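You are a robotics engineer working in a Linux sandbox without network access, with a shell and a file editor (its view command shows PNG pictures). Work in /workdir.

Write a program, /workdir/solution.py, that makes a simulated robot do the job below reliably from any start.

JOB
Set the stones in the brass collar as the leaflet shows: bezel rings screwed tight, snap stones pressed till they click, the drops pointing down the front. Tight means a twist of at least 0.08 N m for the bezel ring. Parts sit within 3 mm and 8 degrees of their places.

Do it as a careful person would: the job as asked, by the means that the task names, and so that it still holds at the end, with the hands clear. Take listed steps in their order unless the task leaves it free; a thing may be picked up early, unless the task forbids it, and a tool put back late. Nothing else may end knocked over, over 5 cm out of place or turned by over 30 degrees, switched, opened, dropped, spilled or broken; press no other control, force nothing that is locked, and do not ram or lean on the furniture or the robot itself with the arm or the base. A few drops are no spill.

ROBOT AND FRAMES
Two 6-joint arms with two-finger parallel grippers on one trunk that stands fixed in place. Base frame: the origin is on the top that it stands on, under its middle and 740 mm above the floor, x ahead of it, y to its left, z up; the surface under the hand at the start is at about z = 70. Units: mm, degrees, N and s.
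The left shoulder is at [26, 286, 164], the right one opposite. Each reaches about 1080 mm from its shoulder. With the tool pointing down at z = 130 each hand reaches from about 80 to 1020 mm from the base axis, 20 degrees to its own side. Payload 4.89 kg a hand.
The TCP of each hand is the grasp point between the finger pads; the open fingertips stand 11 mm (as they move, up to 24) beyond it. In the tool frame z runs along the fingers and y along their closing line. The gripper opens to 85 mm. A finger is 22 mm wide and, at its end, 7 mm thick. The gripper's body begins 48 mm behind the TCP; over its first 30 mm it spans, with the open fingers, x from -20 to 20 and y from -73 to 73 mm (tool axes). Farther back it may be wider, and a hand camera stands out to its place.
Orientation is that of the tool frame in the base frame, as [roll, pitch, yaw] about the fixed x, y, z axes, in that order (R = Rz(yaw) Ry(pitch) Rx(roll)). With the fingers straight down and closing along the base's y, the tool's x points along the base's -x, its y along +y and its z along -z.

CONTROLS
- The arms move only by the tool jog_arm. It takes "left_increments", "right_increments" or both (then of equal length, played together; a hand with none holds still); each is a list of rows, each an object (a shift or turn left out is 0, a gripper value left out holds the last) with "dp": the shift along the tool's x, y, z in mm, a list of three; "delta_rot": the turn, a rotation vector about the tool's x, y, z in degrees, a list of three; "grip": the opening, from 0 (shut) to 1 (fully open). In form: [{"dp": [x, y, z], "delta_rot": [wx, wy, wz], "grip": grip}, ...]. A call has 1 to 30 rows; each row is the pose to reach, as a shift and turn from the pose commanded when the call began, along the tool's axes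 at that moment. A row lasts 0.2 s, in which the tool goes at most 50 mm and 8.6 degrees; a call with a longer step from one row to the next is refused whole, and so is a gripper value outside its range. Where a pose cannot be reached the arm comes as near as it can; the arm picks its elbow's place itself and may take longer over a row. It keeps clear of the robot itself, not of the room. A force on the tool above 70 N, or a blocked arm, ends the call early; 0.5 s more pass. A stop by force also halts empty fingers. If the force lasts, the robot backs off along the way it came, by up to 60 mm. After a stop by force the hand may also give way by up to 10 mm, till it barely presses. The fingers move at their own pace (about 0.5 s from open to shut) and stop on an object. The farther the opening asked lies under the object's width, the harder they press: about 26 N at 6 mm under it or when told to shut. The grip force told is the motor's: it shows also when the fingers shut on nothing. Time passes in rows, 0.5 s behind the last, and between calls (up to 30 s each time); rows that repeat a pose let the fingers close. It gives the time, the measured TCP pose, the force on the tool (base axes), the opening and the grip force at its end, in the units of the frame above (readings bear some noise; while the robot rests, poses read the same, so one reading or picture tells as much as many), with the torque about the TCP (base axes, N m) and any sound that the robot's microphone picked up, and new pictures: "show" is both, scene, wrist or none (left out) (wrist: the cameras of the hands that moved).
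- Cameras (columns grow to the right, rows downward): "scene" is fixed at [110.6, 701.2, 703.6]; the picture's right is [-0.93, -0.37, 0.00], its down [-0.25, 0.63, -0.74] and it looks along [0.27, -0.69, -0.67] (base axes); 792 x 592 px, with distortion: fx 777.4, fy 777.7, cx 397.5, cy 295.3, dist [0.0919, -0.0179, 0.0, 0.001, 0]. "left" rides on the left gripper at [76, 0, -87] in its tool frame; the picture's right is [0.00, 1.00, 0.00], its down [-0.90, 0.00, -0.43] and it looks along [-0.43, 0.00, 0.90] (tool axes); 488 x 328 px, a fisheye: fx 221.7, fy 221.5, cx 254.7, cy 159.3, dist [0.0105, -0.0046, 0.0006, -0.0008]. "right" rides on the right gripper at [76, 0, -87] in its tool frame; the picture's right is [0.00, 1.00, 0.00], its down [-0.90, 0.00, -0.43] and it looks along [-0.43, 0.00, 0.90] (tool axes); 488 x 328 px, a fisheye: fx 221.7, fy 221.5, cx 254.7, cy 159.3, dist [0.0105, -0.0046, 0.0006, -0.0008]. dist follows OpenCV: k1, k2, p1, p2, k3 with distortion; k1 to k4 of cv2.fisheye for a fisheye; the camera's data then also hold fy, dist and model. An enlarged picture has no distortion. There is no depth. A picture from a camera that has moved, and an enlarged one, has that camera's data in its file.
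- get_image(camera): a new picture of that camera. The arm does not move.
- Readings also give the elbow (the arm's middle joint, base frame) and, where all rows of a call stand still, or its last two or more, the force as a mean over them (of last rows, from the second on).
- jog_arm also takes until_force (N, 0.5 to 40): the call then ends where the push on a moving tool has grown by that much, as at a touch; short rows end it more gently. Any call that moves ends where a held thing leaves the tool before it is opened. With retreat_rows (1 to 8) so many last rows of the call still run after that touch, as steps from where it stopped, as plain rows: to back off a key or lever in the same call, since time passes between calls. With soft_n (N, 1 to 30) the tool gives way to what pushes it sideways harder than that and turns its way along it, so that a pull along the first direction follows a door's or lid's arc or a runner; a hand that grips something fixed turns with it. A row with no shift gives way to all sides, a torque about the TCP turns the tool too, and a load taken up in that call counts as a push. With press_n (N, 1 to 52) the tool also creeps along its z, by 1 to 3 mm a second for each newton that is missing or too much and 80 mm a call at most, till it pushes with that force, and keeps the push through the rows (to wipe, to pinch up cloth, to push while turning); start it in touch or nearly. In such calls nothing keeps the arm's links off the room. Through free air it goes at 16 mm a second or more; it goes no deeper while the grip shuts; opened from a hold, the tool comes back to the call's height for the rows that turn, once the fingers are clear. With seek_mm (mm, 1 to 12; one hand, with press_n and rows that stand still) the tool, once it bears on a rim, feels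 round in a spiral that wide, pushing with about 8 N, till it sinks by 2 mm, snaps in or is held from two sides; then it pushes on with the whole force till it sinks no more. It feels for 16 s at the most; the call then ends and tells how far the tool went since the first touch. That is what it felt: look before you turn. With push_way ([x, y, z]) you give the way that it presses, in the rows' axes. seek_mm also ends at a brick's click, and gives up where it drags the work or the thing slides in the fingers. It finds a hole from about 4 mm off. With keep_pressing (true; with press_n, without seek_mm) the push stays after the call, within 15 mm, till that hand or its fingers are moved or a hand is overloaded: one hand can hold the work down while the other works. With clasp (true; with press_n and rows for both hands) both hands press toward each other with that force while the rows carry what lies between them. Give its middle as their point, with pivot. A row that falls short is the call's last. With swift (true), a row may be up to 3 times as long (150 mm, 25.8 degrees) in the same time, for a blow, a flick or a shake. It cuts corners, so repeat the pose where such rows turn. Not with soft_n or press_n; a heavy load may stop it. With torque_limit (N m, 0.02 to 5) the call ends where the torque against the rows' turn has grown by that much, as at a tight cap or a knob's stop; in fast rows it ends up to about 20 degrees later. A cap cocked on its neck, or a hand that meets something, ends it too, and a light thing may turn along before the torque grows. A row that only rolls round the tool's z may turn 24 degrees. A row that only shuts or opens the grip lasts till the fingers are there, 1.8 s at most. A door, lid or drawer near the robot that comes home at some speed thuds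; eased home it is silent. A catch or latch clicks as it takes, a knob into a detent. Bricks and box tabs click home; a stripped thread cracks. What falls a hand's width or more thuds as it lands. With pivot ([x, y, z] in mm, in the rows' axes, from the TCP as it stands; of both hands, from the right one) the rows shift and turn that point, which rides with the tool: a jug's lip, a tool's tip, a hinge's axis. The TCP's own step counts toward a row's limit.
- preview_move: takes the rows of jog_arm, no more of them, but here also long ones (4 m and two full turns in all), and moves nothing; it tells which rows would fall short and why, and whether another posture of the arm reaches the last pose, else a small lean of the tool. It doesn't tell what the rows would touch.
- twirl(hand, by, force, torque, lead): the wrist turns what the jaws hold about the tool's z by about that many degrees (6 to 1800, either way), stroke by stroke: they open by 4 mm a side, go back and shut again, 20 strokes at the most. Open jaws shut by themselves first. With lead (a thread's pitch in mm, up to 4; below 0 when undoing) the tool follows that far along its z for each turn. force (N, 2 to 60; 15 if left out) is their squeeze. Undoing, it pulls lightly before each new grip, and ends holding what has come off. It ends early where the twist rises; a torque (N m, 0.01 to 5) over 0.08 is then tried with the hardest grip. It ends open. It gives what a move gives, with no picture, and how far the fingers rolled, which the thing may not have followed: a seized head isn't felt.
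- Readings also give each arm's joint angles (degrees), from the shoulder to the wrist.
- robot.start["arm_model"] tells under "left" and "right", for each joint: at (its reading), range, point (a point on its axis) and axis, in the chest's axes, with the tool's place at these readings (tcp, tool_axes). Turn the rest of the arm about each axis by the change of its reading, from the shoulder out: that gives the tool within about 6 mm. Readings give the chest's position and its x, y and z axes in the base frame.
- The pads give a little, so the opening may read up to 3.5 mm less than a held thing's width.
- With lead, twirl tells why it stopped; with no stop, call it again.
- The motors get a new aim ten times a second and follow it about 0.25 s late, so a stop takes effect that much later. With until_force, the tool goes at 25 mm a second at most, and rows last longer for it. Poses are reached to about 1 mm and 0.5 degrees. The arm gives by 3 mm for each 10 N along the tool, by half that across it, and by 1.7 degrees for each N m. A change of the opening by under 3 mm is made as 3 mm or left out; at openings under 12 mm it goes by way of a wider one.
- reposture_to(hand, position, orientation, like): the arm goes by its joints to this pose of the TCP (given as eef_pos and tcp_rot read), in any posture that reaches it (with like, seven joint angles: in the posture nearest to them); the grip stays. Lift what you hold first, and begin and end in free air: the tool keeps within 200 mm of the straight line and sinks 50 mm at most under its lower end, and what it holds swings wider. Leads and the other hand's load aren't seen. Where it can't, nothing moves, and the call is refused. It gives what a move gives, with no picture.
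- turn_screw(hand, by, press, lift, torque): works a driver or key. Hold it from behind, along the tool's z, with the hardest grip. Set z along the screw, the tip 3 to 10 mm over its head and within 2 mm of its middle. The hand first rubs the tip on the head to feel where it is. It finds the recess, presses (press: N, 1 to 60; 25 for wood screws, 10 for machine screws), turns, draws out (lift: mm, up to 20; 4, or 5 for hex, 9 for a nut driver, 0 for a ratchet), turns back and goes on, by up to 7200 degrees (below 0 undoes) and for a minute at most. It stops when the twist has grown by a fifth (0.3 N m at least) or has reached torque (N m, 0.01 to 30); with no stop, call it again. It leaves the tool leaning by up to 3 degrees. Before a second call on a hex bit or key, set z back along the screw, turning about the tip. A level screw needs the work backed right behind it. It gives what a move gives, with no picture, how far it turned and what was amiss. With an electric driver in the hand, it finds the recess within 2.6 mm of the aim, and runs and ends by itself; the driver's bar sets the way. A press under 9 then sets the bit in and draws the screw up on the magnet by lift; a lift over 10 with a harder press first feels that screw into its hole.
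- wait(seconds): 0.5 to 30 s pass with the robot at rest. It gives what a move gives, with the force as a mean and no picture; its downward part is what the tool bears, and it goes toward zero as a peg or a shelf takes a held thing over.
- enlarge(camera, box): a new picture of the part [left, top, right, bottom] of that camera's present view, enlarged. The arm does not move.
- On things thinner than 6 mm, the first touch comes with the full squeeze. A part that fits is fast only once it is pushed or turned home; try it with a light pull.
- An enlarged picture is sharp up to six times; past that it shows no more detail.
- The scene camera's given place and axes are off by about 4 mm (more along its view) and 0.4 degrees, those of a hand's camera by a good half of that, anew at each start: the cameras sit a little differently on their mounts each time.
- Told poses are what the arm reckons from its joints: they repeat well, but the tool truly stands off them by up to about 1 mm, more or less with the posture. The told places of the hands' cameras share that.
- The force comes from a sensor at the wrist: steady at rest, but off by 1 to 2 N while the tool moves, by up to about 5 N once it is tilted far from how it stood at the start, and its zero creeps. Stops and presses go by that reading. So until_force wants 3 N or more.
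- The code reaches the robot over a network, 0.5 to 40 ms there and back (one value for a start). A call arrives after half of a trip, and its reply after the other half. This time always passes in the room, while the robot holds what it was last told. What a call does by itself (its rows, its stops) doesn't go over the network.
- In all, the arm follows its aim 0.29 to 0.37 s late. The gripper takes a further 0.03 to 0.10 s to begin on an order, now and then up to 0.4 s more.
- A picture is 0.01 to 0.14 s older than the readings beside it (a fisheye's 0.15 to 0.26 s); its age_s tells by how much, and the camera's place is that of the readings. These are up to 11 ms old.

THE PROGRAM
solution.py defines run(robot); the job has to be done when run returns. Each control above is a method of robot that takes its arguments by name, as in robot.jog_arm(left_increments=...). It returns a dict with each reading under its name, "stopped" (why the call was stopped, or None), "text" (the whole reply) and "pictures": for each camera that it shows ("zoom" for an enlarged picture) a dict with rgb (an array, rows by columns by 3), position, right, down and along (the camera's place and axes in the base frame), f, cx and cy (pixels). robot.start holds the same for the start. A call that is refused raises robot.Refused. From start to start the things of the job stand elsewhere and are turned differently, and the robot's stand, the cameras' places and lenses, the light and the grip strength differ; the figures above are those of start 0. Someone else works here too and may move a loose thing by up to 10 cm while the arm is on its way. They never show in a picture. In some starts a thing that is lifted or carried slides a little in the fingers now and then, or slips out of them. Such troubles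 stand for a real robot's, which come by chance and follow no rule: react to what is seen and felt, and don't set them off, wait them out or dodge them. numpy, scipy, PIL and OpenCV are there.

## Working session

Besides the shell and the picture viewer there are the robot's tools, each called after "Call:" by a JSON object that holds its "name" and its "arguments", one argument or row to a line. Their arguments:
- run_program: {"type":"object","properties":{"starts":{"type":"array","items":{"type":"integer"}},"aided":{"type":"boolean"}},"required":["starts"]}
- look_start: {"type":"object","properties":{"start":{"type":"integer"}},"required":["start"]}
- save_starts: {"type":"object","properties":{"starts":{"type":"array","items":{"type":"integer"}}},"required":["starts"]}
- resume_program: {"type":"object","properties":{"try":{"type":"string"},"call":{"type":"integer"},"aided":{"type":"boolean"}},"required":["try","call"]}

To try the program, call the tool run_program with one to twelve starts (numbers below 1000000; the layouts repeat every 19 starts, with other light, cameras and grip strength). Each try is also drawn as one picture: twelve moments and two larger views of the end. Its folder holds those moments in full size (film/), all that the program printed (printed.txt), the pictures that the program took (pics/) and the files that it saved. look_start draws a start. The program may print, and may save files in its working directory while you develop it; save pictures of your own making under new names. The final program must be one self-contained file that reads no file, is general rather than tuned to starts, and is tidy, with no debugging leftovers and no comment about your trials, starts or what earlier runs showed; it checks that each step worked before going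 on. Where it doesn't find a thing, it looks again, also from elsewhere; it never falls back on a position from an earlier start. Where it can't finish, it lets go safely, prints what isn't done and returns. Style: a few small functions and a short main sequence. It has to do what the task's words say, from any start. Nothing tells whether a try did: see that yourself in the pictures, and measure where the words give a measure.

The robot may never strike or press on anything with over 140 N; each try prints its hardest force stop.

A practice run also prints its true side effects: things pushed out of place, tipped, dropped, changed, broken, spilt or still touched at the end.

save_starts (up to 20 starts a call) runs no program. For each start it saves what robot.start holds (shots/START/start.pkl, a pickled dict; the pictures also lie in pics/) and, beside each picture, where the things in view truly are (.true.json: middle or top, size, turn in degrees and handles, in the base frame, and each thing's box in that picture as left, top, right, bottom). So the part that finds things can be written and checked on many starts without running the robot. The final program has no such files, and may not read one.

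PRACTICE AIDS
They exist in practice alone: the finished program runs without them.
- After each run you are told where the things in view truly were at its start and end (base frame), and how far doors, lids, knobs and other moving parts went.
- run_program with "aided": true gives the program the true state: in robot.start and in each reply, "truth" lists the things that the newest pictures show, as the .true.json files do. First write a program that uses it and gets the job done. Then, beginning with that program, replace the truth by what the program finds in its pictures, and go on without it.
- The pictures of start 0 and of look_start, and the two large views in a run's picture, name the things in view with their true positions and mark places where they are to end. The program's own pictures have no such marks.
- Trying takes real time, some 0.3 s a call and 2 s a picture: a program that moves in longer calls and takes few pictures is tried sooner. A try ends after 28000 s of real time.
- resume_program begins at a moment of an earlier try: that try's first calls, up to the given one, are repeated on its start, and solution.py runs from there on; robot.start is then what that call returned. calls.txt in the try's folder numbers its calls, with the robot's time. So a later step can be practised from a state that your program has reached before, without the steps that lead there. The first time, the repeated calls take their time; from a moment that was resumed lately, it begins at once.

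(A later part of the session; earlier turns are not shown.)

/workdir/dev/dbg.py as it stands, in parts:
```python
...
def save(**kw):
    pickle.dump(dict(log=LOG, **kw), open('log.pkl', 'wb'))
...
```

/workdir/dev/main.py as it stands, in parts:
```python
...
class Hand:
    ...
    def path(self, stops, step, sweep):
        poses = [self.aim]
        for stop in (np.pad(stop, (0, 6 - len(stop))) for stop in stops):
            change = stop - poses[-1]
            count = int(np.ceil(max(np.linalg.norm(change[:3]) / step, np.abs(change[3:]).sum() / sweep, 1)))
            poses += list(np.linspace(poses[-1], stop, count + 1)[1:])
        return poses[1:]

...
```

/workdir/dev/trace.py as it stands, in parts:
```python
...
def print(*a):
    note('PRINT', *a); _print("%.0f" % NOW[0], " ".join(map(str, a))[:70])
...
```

View /workdir/runs/037_start217/film.png

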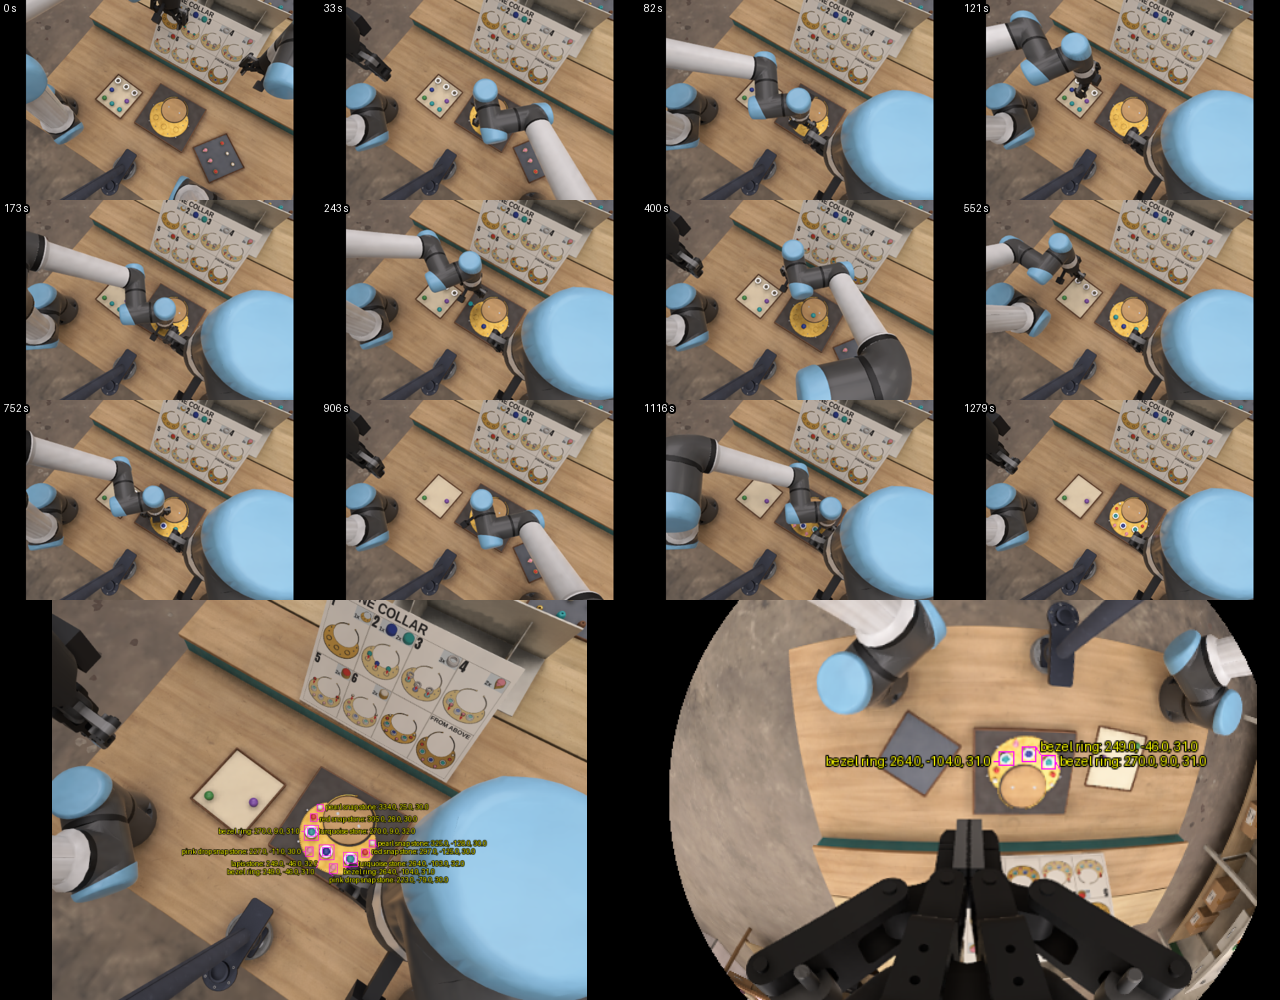

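Call:
{"name": "run_program", "arguments": {
  "starts": [219,220,221,222,223,224,225,226,227]
}}

```text
start 219: the program ran to its end; ended at 1050 s after 786 calls; force stops 0; side effects: none; picture: runs/038_start219/film.png
truly, at the start (base frame, mm): turquoise stone middle [257.0, 180.0, 12.0], turned -100.0 degrees; lapis stone middle [329.0, 269.0, 12.0], turned -100.0 degrees; turquoise stone middle [266.0, 229.0, 12.0], turned -100.0 degrees; bezel ring middle [385.0, 264.0, 11.0], turned -100.0 degrees; bezel ring middle [375.0, 210.0, 11.0], turned -100.0 degrees; bezel ring middle [366.0, 156.0, 11.0], turned -100.0 degrees; pink drop snap stone middle [231.0, -255.0, 10.0], turned -103.0 degrees; pink drop snap stone middle [220.0, -304.0, 10.0], turned -103.0 degrees; red snap stone middle [212.0, -353.0, 10.0], turned -103.0 degrees; red snap stone middle [317.0, -275.0, 10.0], turned -103.0 degrees; pearl snap stone middle [306.0, -323.0, 10.0], turned -103.0 degrees; pearl snap stone middle [295.0, -372.0, 10.0], turned -103.0 degrees; leaflet middle [638.0, -11.0, 203.0], turned -91.0 degrees; amethyst stone middle [311.0, 171.0, 12.0], turned -100.0 degrees; stone tray middle [320.0, 220.0, 5.0], turned -100.0 degrees; jade stone middle [274.0, 278.0, 12.0], turned -100.0 degrees
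truly, at the end (base frame, mm): turquoise stone middle [265.0, -105.0, 32.0], turned -102.0 degrees; lapis stone middle [249.0, -49.0, 32.0], turned -101.0 degrees; turquoise stone middle [268.0, 8.0, 32.0], turned -102.0 degrees; bezel ring middle [248.0, -48.0, 31.0], turned -101.0 degrees; bezel ring middle [268.0, 8.0, 31.0], turned -12.0 degrees; bezel ring middle [265.0, -105.0, 31.0], turned -98.0 degrees; pink drop snap stone middle [225.0, -13.0, 30.0], turned -92.0 degrees; pink drop snap stone middle [224.0, -82.0, 30.0], turned -91.0 degrees; red snap stone middle [299.0, -125.0, 30.0], turned -60.0 degrees; red snap stone middle [303.0, 26.0, 30.0], turned -104.0 degrees; pearl snap stone middle [331.0, 26.0, 30.0], turned 166.0 degrees; pearl snap stone middle [328.0, -127.0, 30.0], turned 166.0 degrees
left bezel ring: it has slid in the fingers

start 220: the program ran to its end; ended at 1052 s after 816 calls; force stops 0; side effects: none; picture: runs/038_start220/film.png
truly, at the start (base frame, mm): turquoise stone middle [152.0, 134.0, 12.0], turned -103.0 degrees; lapis stone middle [228.0, 219.0, 12.0], turned -103.0 degrees; turquoise stone middle [164.0, 182.0, 12.0], turned -103.0 degrees; bezel ring middle [284.0, 211.0, 11.0], turned -103.0 degrees; bezel ring middle [272.0, 157.0, 11.0], turned -103.0 degrees; bezel ring middle [259.0, 104.0, 11.0], turned -103.0 degrees; pink drop snap stone middle [218.0, -319.0, 10.0], turned -102.0 degrees; pink drop snap stone middle [208.0, -368.0, 10.0], turned -102.0 degrees; red snap stone middle [201.0, -417.0, 10.0], turned -102.0 degrees; red snap stone middle [305.0, -337.0, 10.0], turned -102.0 degrees; pearl snap stone middle [295.0, -386.0, 10.0], turned -102.0 degrees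; pearl snap stone middle [284.0, -435.0, 10.0], turned -102.0 degrees; leaflet middle [542.0, -100.0, 203.0], turned -90.0 degrees; leaflet middle [773.0, -100.0, 203.0], turned 90.0 degrees
truly, at the end (base frame, mm): turquoise stone middle [166.0, -156.0, 32.0], turned -106.0 degrees; lapis stone middle [149.0, -99.0, 32.0], turned -105.0 degrees; turquoise stone middle [169.0, -43.0, 32.0], turned -104.0 degrees; bezel ring middle [149.0, -99.0, 31.0], turned -105.0 degrees; bezel ring middle [169.0, -43.0, 31.0], turned -104.0 degrees; bezel ring middle [166.0, -156.0, 31.0], turned -105.0 degrees; pink drop snap stone middle [126.0, -64.0, 30.0], turned -92.0 degrees; pink drop snap stone middle [124.0, -133.0, 30.0], turned -91.0 degrees; red snap stone middle [199.0, -176.0, 30.0], turned 31.0 degrees; red snap stone middle [204.0, -26.0, 30.0], turned -104.0 degrees; pearl snap stone middle [233.0, -25.0, 30.0], turned 167.0 degrees; pearl snap stone middle [228.0, -178.0, 30.0], turned 166.0 degrees
right pink drop: it has slid in the fingers

start 221: the program ran to its end; ended at 1045 s after 740 calls; force stops 0; side effects: none; picture: runs/038_start221/film.png
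truly, at the start (base frame, mm): turquoise stone middle [253.0, 198.0, 12.0], turned -80.0 degrees; lapis stone middle [290.0, 306.0, 12.0], turned -80.0 degrees; turquoise stone middle [244.0, 247.0, 12.0], turned -80.0 degrees; bezel ring middle [344.0, 320.0, 11.0], turned -80.0 degrees; bezel ring middle [354.0, 266.0, 11.0], turned -80.0 degrees; bezel ring middle [363.0, 212.0, 11.0], turned -80.0 degrees; pink drop snap stone middle [242.0, -204.0, 10.0], turned -87.0 degrees; pink drop snap stone middle [244.0, -254.0, 10.0], turned -87.0 degrees; red snap stone middle [251.0, -303.0, 10.0], turned -87.0 degrees; red snap stone middle [331.0, -199.0, 10.0], turned -87.0 degrees; pearl snap stone middle [333.0, -249.0, 10.0], turned -87.0 degrees; pearl snap stone middle [336.0, -299.0, 10.0], turned -87.0 degrees; leaflet middle [642.0, 0.0, 203.0], turned -90.0 degrees; setting tray middle [288.0, -251.0, 5.0], turned -87.0 degrees; leaflet middle [873.0, 0.0, 203.0], turned 90.0 degrees
truly, at the end (base frame, mm): turquoise stone middle [262.0, -53.0, 32.0], turned -84.0 degrees; lapis stone middle [248.0, 5.0, 32.0], turned -81.0 degrees; turquoise stone middle [271.0, 60.0, 32.0], turned -96.0 degrees; bezel ring middle [271.0, 60.0, 31.0], turned -85.0 degrees; bezel ring middle [248.0, 5.0, 31.0], turned 12.0 degrees; bezel ring middle [262.0, -53.0, 31.0], turned 7.0 degrees; pink drop snap stone middle [222.0, -27.0, 30.0], turned -95.0 degrees; pink drop snap stone middle [228.0, 41.0, 30.0], turned -96.0 degrees; red snap stone middle [307.0, 76.0, 30.0], turned -92.0 degrees; red snap stone middle [294.0, -74.0, 30.0], turned -91.0 degrees; pearl snap stone middle [323.0, -78.0, 30.0], turned 178.0 degrees; pearl snap stone middle [336.0,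 74.0, 30.0], turned 179.0 degrees
middle bezel ring: it has slid in the fingers
right bezel ring: it has slid in the fingers

start 222: the program ran to its end; ended at 935 s after 656 calls; force stops 0; side effects: none; picture: runs/038_start222/film.png
truly, at the start (base frame, mm): turquoise stone middle [274.0, 113.0, 12.0], turned -54.0 degrees; lapis stone middle [260.0, 227.0, 12.0], turned -54.0 degrees; turquoise stone middle [245.0, 154.0, 12.0], turned -54.0 degrees; bezel ring middle [302.0, 264.0, 11.0], turned -54.0 degrees; bezel ring middle [335.0, 219.0, 11.0], turned -54.0 degrees; bezel ring middle [367.0, 175.0, 11.0], turned -54.0 degrees; pink drop snap stone middle [364.0, -310.0, 10.0], turned -102.0 degrees; pink drop snap stone middle [354.0, -359.0, 10.0], turned -102.0 degrees; red snap stone middle [347.0, -409.0, 10.0], turned -102.0 degrees; red snap stone middle [451.0, -328.0, 10.0], turned -102.0 degrees; pearl snap stone middle [441.0, -377.0, 10.0], turned -102.0 degrees; pearl snap stone middle [430.0, -426.0, 10.0], turned -102.0 degrees; leaflet middle [637.0, -134.0, 203.0], turned -89.0 degrees; setting tray middle [397.0, -368.0, 5.0], turned -102.0 degrees; amethyst stone middle [319.0, 146.0, 12.0], turned -54.0 degrees; leaflet middle [873.0, -100.0, 203.0], turned 90.0 degrees
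truly, at the end (base frame, mm): turquoise stone middle [268.0, -156.0, 32.0], turned -51.0 degrees; lapis stone middle [251.0, -100.0, 32.0], turned -55.0 degrees; turquoise stone middle [270.0, -43.0, 32.0], turned -56.0 degrees; bezel ring middle [250.0, -99.0, 31.0], turned -54.0 degrees; bezel ring middle [268.0, -156.0, 31.0], turned -59.0 degrees; bezel ring middle [270.0, -43.0, 31.0], turned -56.0 degrees; pink drop snap stone middle [227.0, -64.0, 30.0], turned -90.0 degrees; pink drop snap stone middle [226.0, -133.0, 30.0], turned -90.0 degrees; red snap stone middle [304.0, -25.0, 30.0], turned -102.0 degrees; red snap stone middle [302.0, -175.0, 30.0], turned -102.0 degrees; pearl snap stone middle [333.0, -24.0, 30.0], turned 168.0 degrees; pearl snap stone middle [330.0, -177.0, 30.0], turned 167.0 degrees

start 223: the program ran to its end; ended at 1000 s after 756 calls; force stops 0; side effects: none; picture: runs/038_start223/film.png
truly, at the start (base frame, mm): turquoise stone middle [203.0, 213.0, 12.0], turned -107.0 degrees; lapis stone middle [285.0, 292.0, 12.0], turned -107.0 degrees; turquoise stone middle [218.0, 261.0, 12.0], turned -107.0 degrees; bezel ring middle [340.0, 280.0, 11.0], turned -107.0 degrees; bezel ring middle [324.0, 228.0, 11.0], turned -107.0 degrees; bezel ring middle [307.0, 175.0, 11.0], turned -107.0 degrees; pink drop snap stone middle [232.0, -264.0, 10.0], turned -120.0 degrees; pink drop snap stone middle [207.0, -307.0, 10.0], turned -120.0 degrees; red snap stone middle [186.0, -353.0, 10.0], turned -120.0 degrees; red snap stone middle [309.0, -308.0, 10.0], turned -120.0 degrees; pearl snap stone middle [284.0, -351.0, 10.0], turned -120.0 degrees; pearl snap stone middle [259.0, -395.0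, 10.0], turned -120.0 degrees; leaflet middle [642.0, -50.0, 203.0], turned -90.0 degrees; leaflet middle [873.0, -50.0, 203.0], turned 90.0 degrees; setting tray middle [245.0, -329.0, 5.0], turned -120.0 degrees; stone tray middle [270.0, 245.0, 5.0], turned -107.0 degrees
truly, at the end (base frame, mm): turquoise stone middle [269.0, -107.0, 32.0], turned -108.0 degrees; lapis stone middle [250.0, -51.0, 32.0], turned -107.0 degrees; turquoise stone middle [269.0, 6.0, 32.0], turned -110.0 degrees; bezel ring middle [250.0, -50.0, 31.0], turned -106.0 degrees; bezel ring middle [268.0, 6.0, 31.0], turned -105.0 degrees; bezel ring middle [268.0, -107.0, 31.0], turned -107.0 degrees; pink drop snap stone middle [226.0, -16.0, 30.0], turned -90.0 degrees; pink drop snap stone middle [226.0, -85.0, 30.0], turned -90.0 degrees; red snap stone middle [302.0, -126.0, 30.0], turned 15.0 degrees; red snap stone middle [302.0, 25.0, 30.0], turned -119.0 degrees; pearl snap stone middle [331.0, 26.0, 30.0], turned 151.0 degrees; pearl snap stone middle [331.0, -127.0, 30.0], turned 151.0 degrees

start 224: the program ran to its end; ended at 1046 s after 761 calls; force stops 0; side effects: none; picture: runs/038_start224/film.png
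truly, at the start (base frame, mm): turquoise stone middle [194.0, 123.0, 12.0], turned -63.0 degrees; lapis stone middle [199.0, 237.0, 12.0], turned -63.0 degrees; turquoise stone middle [172.0, 167.0, 12.0], turned -63.0 degrees; bezel ring middle [247.0, 266.0, 11.0], turned -63.0 degrees; bezel ring middle [271.0, 217.0, 11.0], turned -63.0 degrees; bezel ring middle [296.0, 168.0, 11.0], turned -63.0 degrees; pink drop snap stone middle [310.0, -330.0, 10.0], turned -109.0 degrees; pink drop snap stone middle [294.0, -377.0, 10.0], turned -109.0 degrees; red snap stone middle [281.0, -425.0, 10.0], turned -109.0 degrees; red snap stone middle [394.0, -358.0, 10.0], turned -109.0 degrees; pearl snap stone middle [378.0, -406.0, 10.0], turned -109.0 degrees; pearl snap stone middle [362.0, -453.0, 10.0], turned -109.0 degrees; leaflet middle [642.0, -100.0, 203.0], turned -90.0 degrees; setting tray middle [336.0, -391.0, 5.0], turned -109.0 degrees; amethyst stone middle [244.0, 147.0, 12.0], turned -63.0 degrees; brass collar middle [310.0, -100.0, 25.0], turned -90.0 degrees
truly, at the end (base frame, mm): turquoise stone middle [264.0, -155.0, 32.0], turned -68.0 degrees; lapis stone middle [249.0, -98.0, 32.0], turned -66.0 degrees; turquoise stone middle [269.0, -42.0, 32.0], turned -67.0 degrees; bezel ring middle [249.0, -98.0, 31.0], turned -66.0 degrees; bezel ring middle [270.0, -43.0, 31.0], turned -68.0 degrees; bezel ring middle [264.0, -155.0, 31.0], turned -67.0 degrees; pink drop snap stone middle [227.0, -63.0, 30.0], turned -93.0 degrees; pink drop snap stone middle [223.0, -131.0, 30.0], turned -92.0 degrees; red snap stone middle [298.0, -176.0, 30.0], turned -112.0 degrees; red snap stone middle [305.0, -25.0, 30.0], turned -111.0 degrees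; pearl snap stone middle [333.0, -25.0, 30.0], turned 158.0 degrees; pearl snap stone middle [326.0, -178.0, 30.0], turned 158.0 degrees

start 225: the program ran to its end; ended at 1010 s after 725 calls; force stops 0; side effects: none; picture: runs/038_start225/film.png
truly, at the start (base frame, mm): turquoise stone middle [128.0, 121.0, 12.0], turned -76.0 degrees; lapis stone middle [157.0, 231.0, 12.0], turned -76.0 degrees; turquoise stone middle [116.0, 169.0, 12.0], turned -76.0 degrees; bezel ring middle [211.0, 249.0, 11.0], turned -76.0 degrees; bezel ring middle [224.0, 196.0, 11.0], turned -76.0 degrees; bezel ring middle [237.0, 143.0, 11.0], turned -76.0 degrees; pink drop snap stone middle [218.0, -264.0, 10.0], turned -80.0 degrees; pink drop snap stone middle [227.0, -314.0, 10.0], turned -80.0 degrees; red snap stone middle [240.0, -362.0, 10.0], turned -80.0 degrees; red snap stone middle [306.0, -249.0, 10.0], turned -80.0 degrees; pearl snap stone middle [315.0, -298.0, 10.0], turned -80.0 degrees; pearl snap stone middle [324.0, -347.0, 10.0], turned -80.0 degrees; leaflet middle [633.0, -84.0, 203.0], turned -90.0 degrees; brass collar middle [310.0, -50.0, 25.0], turned -90.0 degrees; leaflet middle [873.0, -50.0, 203.0], turned 90.0 degrees; amethyst stone middle [181.0, 134.0, 12.0], turned -76.0 degrees
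truly, at the end (base frame, mm): turquoise stone middle [266.0, -106.0, 32.0], turned -75.0 degrees; lapis stone middle [250.0, -48.0, 32.0], turned -79.0 degrees; turquoise stone middle [269.0, 7.0, 32.0], turned -78.0 degrees; bezel ring middle [250.0, -48.0, 31.0], turned -78.0 degrees; bezel ring middle [270.0, 7.0, 31.0], turned -77.0 degrees; bezel ring middle [266.0, -105.0, 31.0], turned -78.0 degrees; pink drop snap stone middle [225.0, -82.0, 30.0], turned -93.0 degrees; pink drop snap stone middle [227.0, -13.0, 30.0], turned -92.0 degrees; red snap stone middle [300.0, -125.0, 30.0], turned -82.0 degrees; red snap stone middle [304.0, 25.0, 30.0], turned -81.0 degrees; pearl snap stone middle [333.0, 26.0, 30.0], turned -172.0 degrees; pearl snap stone middle [328.0, -127.0, 30.0], turned -172.0 degrees

start 226: the program ran to its end; ended at 1093 s after 845 calls; force stops 0; side effects: none; picture: runs/038_start226/film.png
truly, at the start (base frame, mm): turquoise stone middle [192.0, 260.0, 12.0], turned -99.0 degrees; lapis stone middle [261.0, 351.0, 12.0], turned -99.0 degrees; turquoise stone middle [199.0, 309.0, 12.0], turned -99.0 degrees; bezel ring middle [317.0, 347.0, 11.0], turned -99.0 degrees; bezel ring middle [309.0, 293.0, 11.0], turned -99.0 degrees; bezel ring middle [301.0, 239.0, 11.0], turned -99.0 degrees; pink drop snap stone middle [157.0, -143.0, 10.0], turned -115.0 degrees; pink drop snap stone middle [136.0, -189.0, 10.0], turned -115.0 degrees; red snap stone middle [119.0, -235.0, 10.0], turned -115.0 degrees; red snap stone middle [238.0, -180.0, 10.0], turned -115.0 degrees; pearl snap stone middle [217.0, -226.0, 10.0], turned -115.0 degrees; pearl snap stone middle [196.0, -271.0, 10.0], turned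 -115.0 degrees; leaflet middle [638.0, 59.0, 203.0], turned -91.0 degrees; stone tray middle [254.0, 301.0, 5.0], turned -99.0 degrees; leaflet middle [873.0, 50.0, 203.0], turned 90.0 degrees; jade stone middle [207.0, 359.0, 12.0], turned -99.0 degrees
truly, at the end (base frame, mm): turquoise stone middle [266.0, -4.0, 32.0], turned -101.0 degrees; lapis stone middle [250.0, 53.0, 32.0], turned -100.0 degrees; turquoise stone middle [272.0, 109.0, 32.0], turned -104.0 degrees; bezel ring middle [265.0, -4.0, 31.0], turned -104.0 degrees; bezel ring middle [250.0, 53.0, 31.0], turned -102.0 degrees; bezel ring middle [272.0, 109.0, 31.0], turned -101.0 degrees; pink drop snap stone middle [225.0, 20.0, 30.0], turned -95.0 degrees; red snap stone middle [299.0, -25.0, 30.0], turned -73.0 degrees; pearl snap stone middle [327.0, -28.0, 30.0], turned 152.0 degrees
middle lapis stone: the hand did not get where it was sent

start 227: the program ran to its end; ended at 1372 s after 973 calls; force stops 0; side effects: none; picture: runs/038_start227/film.png
truly, at the start (base frame, mm): turquoise stone middle [348.0, 153.0, 12.0], turned -81.0 degrees; lapis stone middle [386.0, 260.0, 12.0], turned -81.0 degrees; turquoise stone middle [340.0, 202.0, 12.0], turned -81.0 degrees; bezel ring middle [440.0, 275.0, 11.0], turned -81.0 degrees; bezel ring middle [449.0, 220.0, 11.0], turned -81.0 degrees; bezel ring middle [458.0, 166.0, 11.0], turned -81.0 degrees; pink drop snap stone middle [203.0, -295.0, 10.0], turned -77.0 degrees; pink drop snap stone middle [214.0, -343.0, 10.0], turned -77.0 degrees; red snap stone middle [229.0, -391.0, 10.0], turned -77.0 degrees; red snap stone middle [290.0, -275.0, 10.0], turned -77.0 degrees; pearl snap stone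 middle [301.0, -324.0, 10.0], turned -77.0 degrees; pearl snap stone middle [312.0, -372.0, 10.0], turned -77.0 degrees; leaflet middle [642.0, -50.0, 203.0], turned -90.0 degrees; amethyst stone middle [402.0, 162.0, 12.0], turned -81.0 degrees; stone tray middle [394.0, 211.0, 5.0], turned -81.0 degrees; jade stone middle [332.0, 252.0, 12.0], turned -81.0 degrees
truly, at the end (base frame, mm): turquoise stone middle [270.0, 9.0, 32.0], turned -39.0 degrees; lapis stone middle [249.0, -46.0, 32.0], turned -83.0 degrees; turquoise stone middle [264.0, -103.0, 32.0], turned 29.0 degrees; bezel ring middle [249.0, -46.0, 31.0], turned -82.0 degrees; bezel ring middle [270.0, 9.0, 31.0], turned -84.0 degrees; bezel ring middle [264.0, -104.0, 31.0], turned -82.0 degrees; pink drop snap stone middle [227.0, -11.0, 30.0], turned -94.0 degrees; pink drop snap stone middle [223.0, -79.0, 30.0], turned -94.0 degrees; red snap stone middle [297.0, -125.0, 30.0], turned -36.0 degrees; red snap stone middle [305.0, 26.0, 30.0], turned -80.0 degrees; pearl snap stone middle [334.0, 25.0, 30.0], turned -172.0 degrees; pearl snap stone middle [325.0, -127.0, 30.0], turned -172.0 degrees
left turquoise stone: the fingers did not close on it
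right turquoise stone: stopped in row 12 (left hand): the held thing left the tool; the commanded pose is now the measured one
right turquoise stone: the fingers did not close on it
right turquoise stone: it lay badly and has been set down anew
right turquoise stone: it lay badly and has been set down anew
right pink drop: the hand did not get where it was sent
right pink drop: the hand did not get where it was sent
```

```bash
cd /workdir; cmp solution.py dev/main_v8.py && echo same; wc -l solution.py; ls runs/038_start226; ls runs/038_start226/pics | tail -12; ls runs/038_start226/film | tail; cat runs/038_start226/printed.txt | tail -30
```

```text
same
892 solution.py
calls.txt
film
film.png
pics
printed.txt
solution.py
815_zoom.json
815_zoom.png
855_zoom.json
855_zoom.png
858_zoom.json
858_zoom.png
871_zoom.json
871_zoom.png
873_zoom.json
873_zoom.png
887_zoom.json
887_zoom.png
02_72s.png
03_98s.png
04_146s.png
05_208s.png
06_287s.png
07_440s.png
08_695s.png
09_813s.png
10_950s.png
11_1093s.png
middle lapis stone: the hand did not get where it was sent
```

View /workdir/runs/038_start226/film.png

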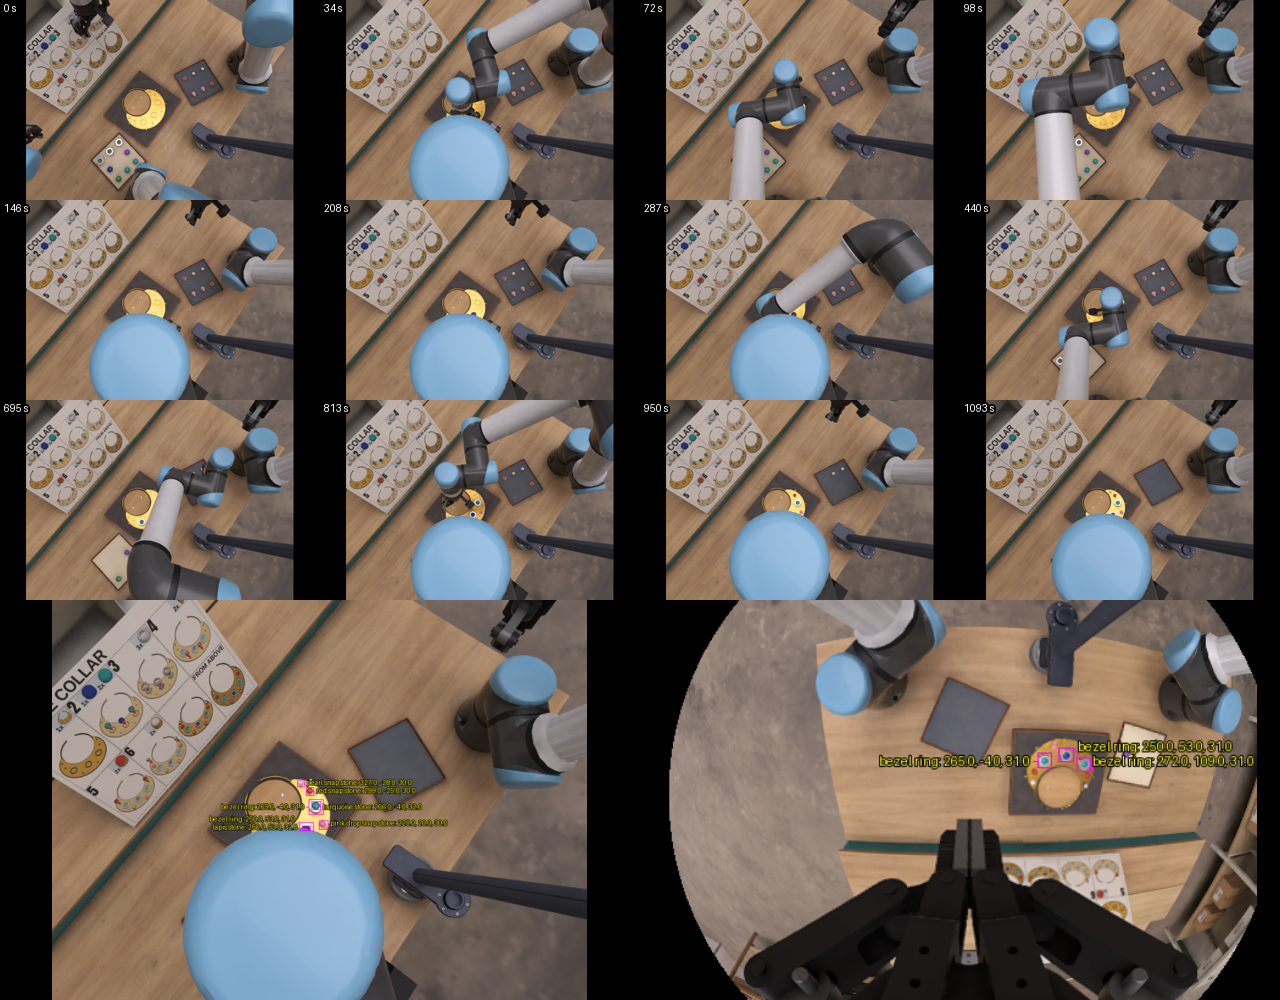

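```bash
cd /workdir; ls runs/038_start226/film; tail -25 runs/038_start226/calls.txt | cut -c1-200; python3 - <<'E'
from PIL import Image
im=Image.open('runs/038_start226/film.png').convert('RGB')
a=im.crop((1010,725,1130,820)).resize((720,570),Image.LANCZOS)
z=[Image.open(f'runs/038_start226/pics/{n}_zoom.png').convert('RGB') for n in (873,887)]
z=[i.resize((int(i.width*570/i.height),570)) for i in z]
W=a.width+sum(i.width for i in z)
o=Image.new('RGB',(W,570)); x=0
for i in [a]+z:
    o.paste(i,(x,0)); x+=i.width
o.save('/tmp/chk226.png'); print(o.size)
E
```

```text
00_0s.png
01_34s.png
02_72s.png
03_98s.png
04_146s.png
05_208s.png
06_287s.png
07_440s.png
08_695s.png
09_813s.png
10_950s.png
11_1093s.png
821 1059.7 s jog_arm
822 1060.7 s jog_arm
823 1061.8 s wait
824 1062.8 s jog_arm
825 1063.9 s jog_arm
826 1064.9 s wait
827 1066.0 s jog_arm
828 1068.5 s jog_arm
829 1069.8 s jog_arm
830 1071.0 s jog_arm
831 1072.0 s wait
832 1073.1 s wait
833 1073.1 s enlarge
834 1074.6 s jog_arm
835 1075.7 s jog_arm
836 1076.7 s wait
837 1077.8 s jog_arm
838 1078.9 s jog_arm
839 1081.3 s jog_arm
840 1083.6 s jog_arm
841 1084.8 s jog_arm
842 1085.9 s wait
843 1087.0 s jog_arm
844 1090.2 s jog_arm
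845 1092.9 s jog_arm
(1860, 570)
```

View /tmp/chk226.png

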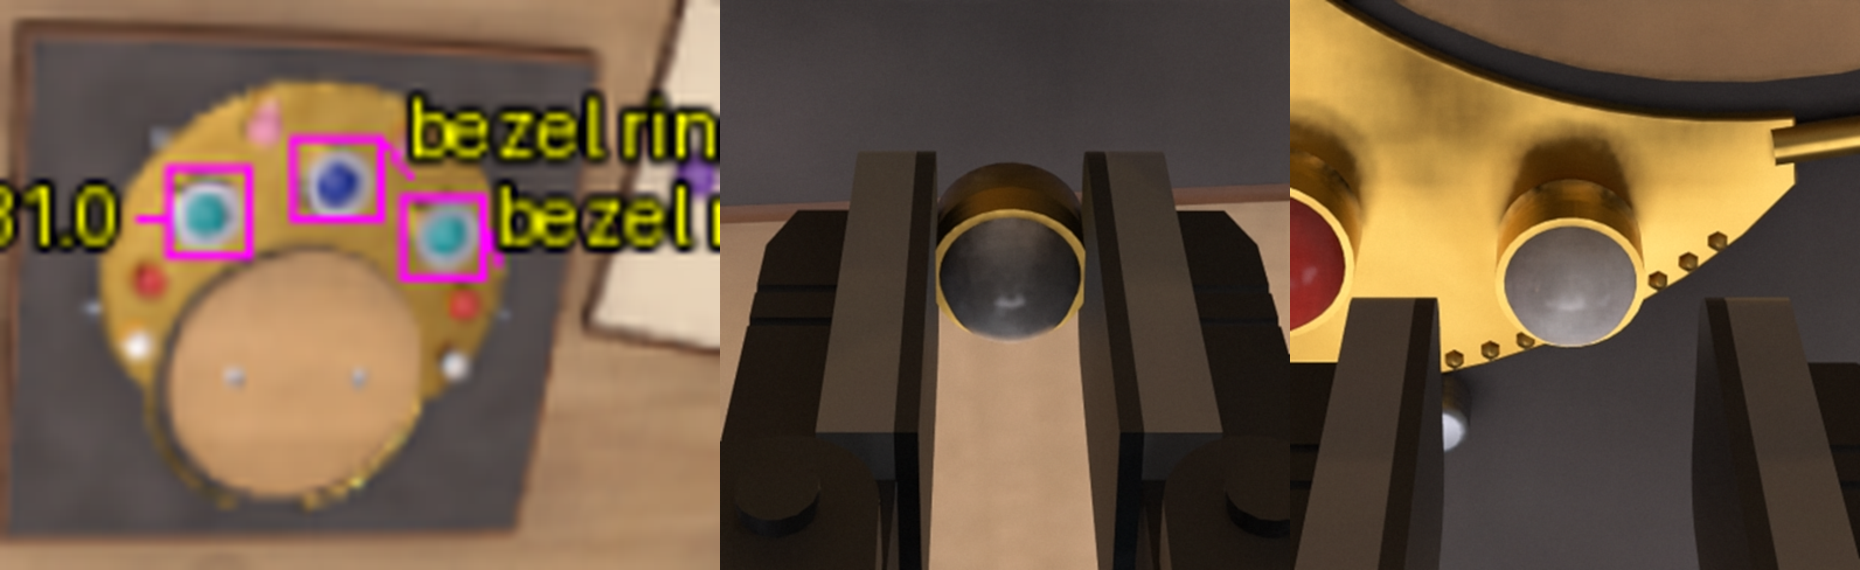

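```bash
cd /workdir; python3 - <<'E'
from PIL import Image, ImageDraw
import glob,os
fs=sorted(glob.glob('runs/038_start226/pics/*.png'),key=lambda f:int(os.path.basename(f).split('_')[0]))
fs=[f for f in fs if int(os.path.basename(f).split('_')[0])>=520][-32:]
o=Image.new('RGB',(8*240,4*240))
for k,f in enumerate(fs):
    i=Image.open(f).convert('RGB'); i.thumbnail((240,240))
    ImageDraw.Draw(i).text((3,3),os.path.basename(f),fill=(0,255,0))
    o.paste(i,((k%8)*240,(k//8)*240))
o.save('/tmp/chk226b.png'); print(len(fs))
E
```

```text
32
```

View /tmp/chk226b.png

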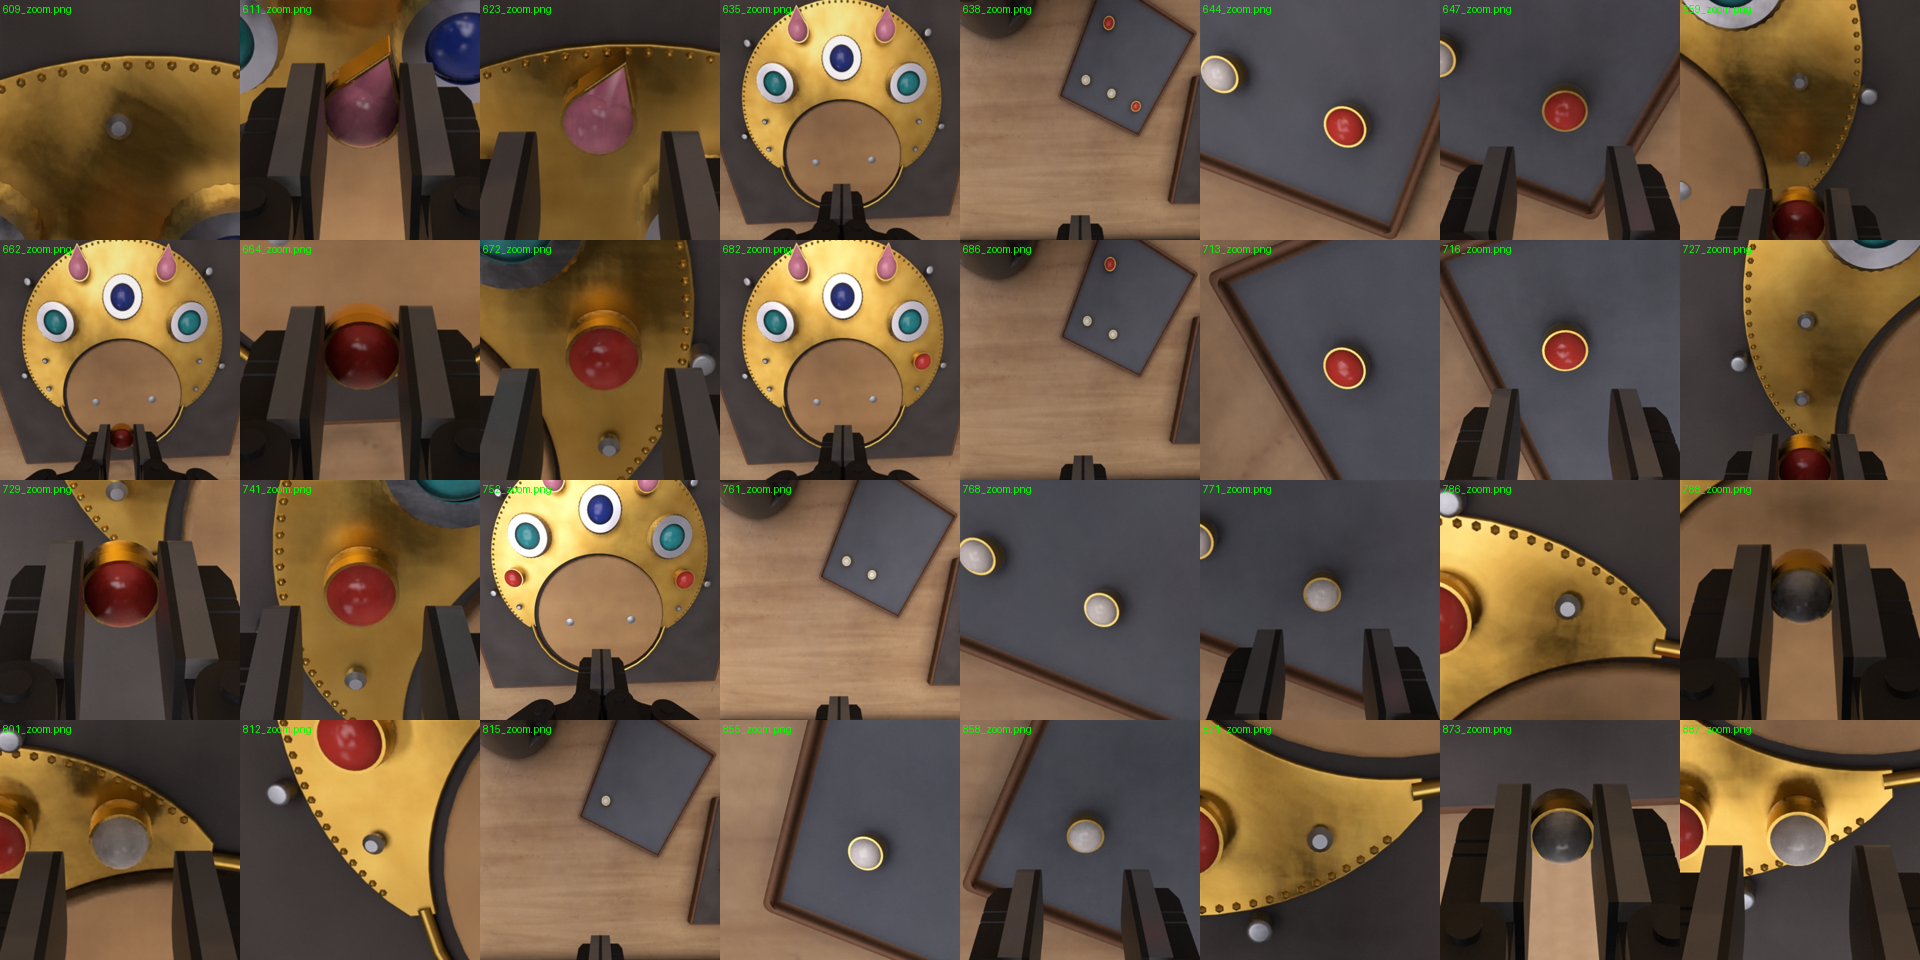

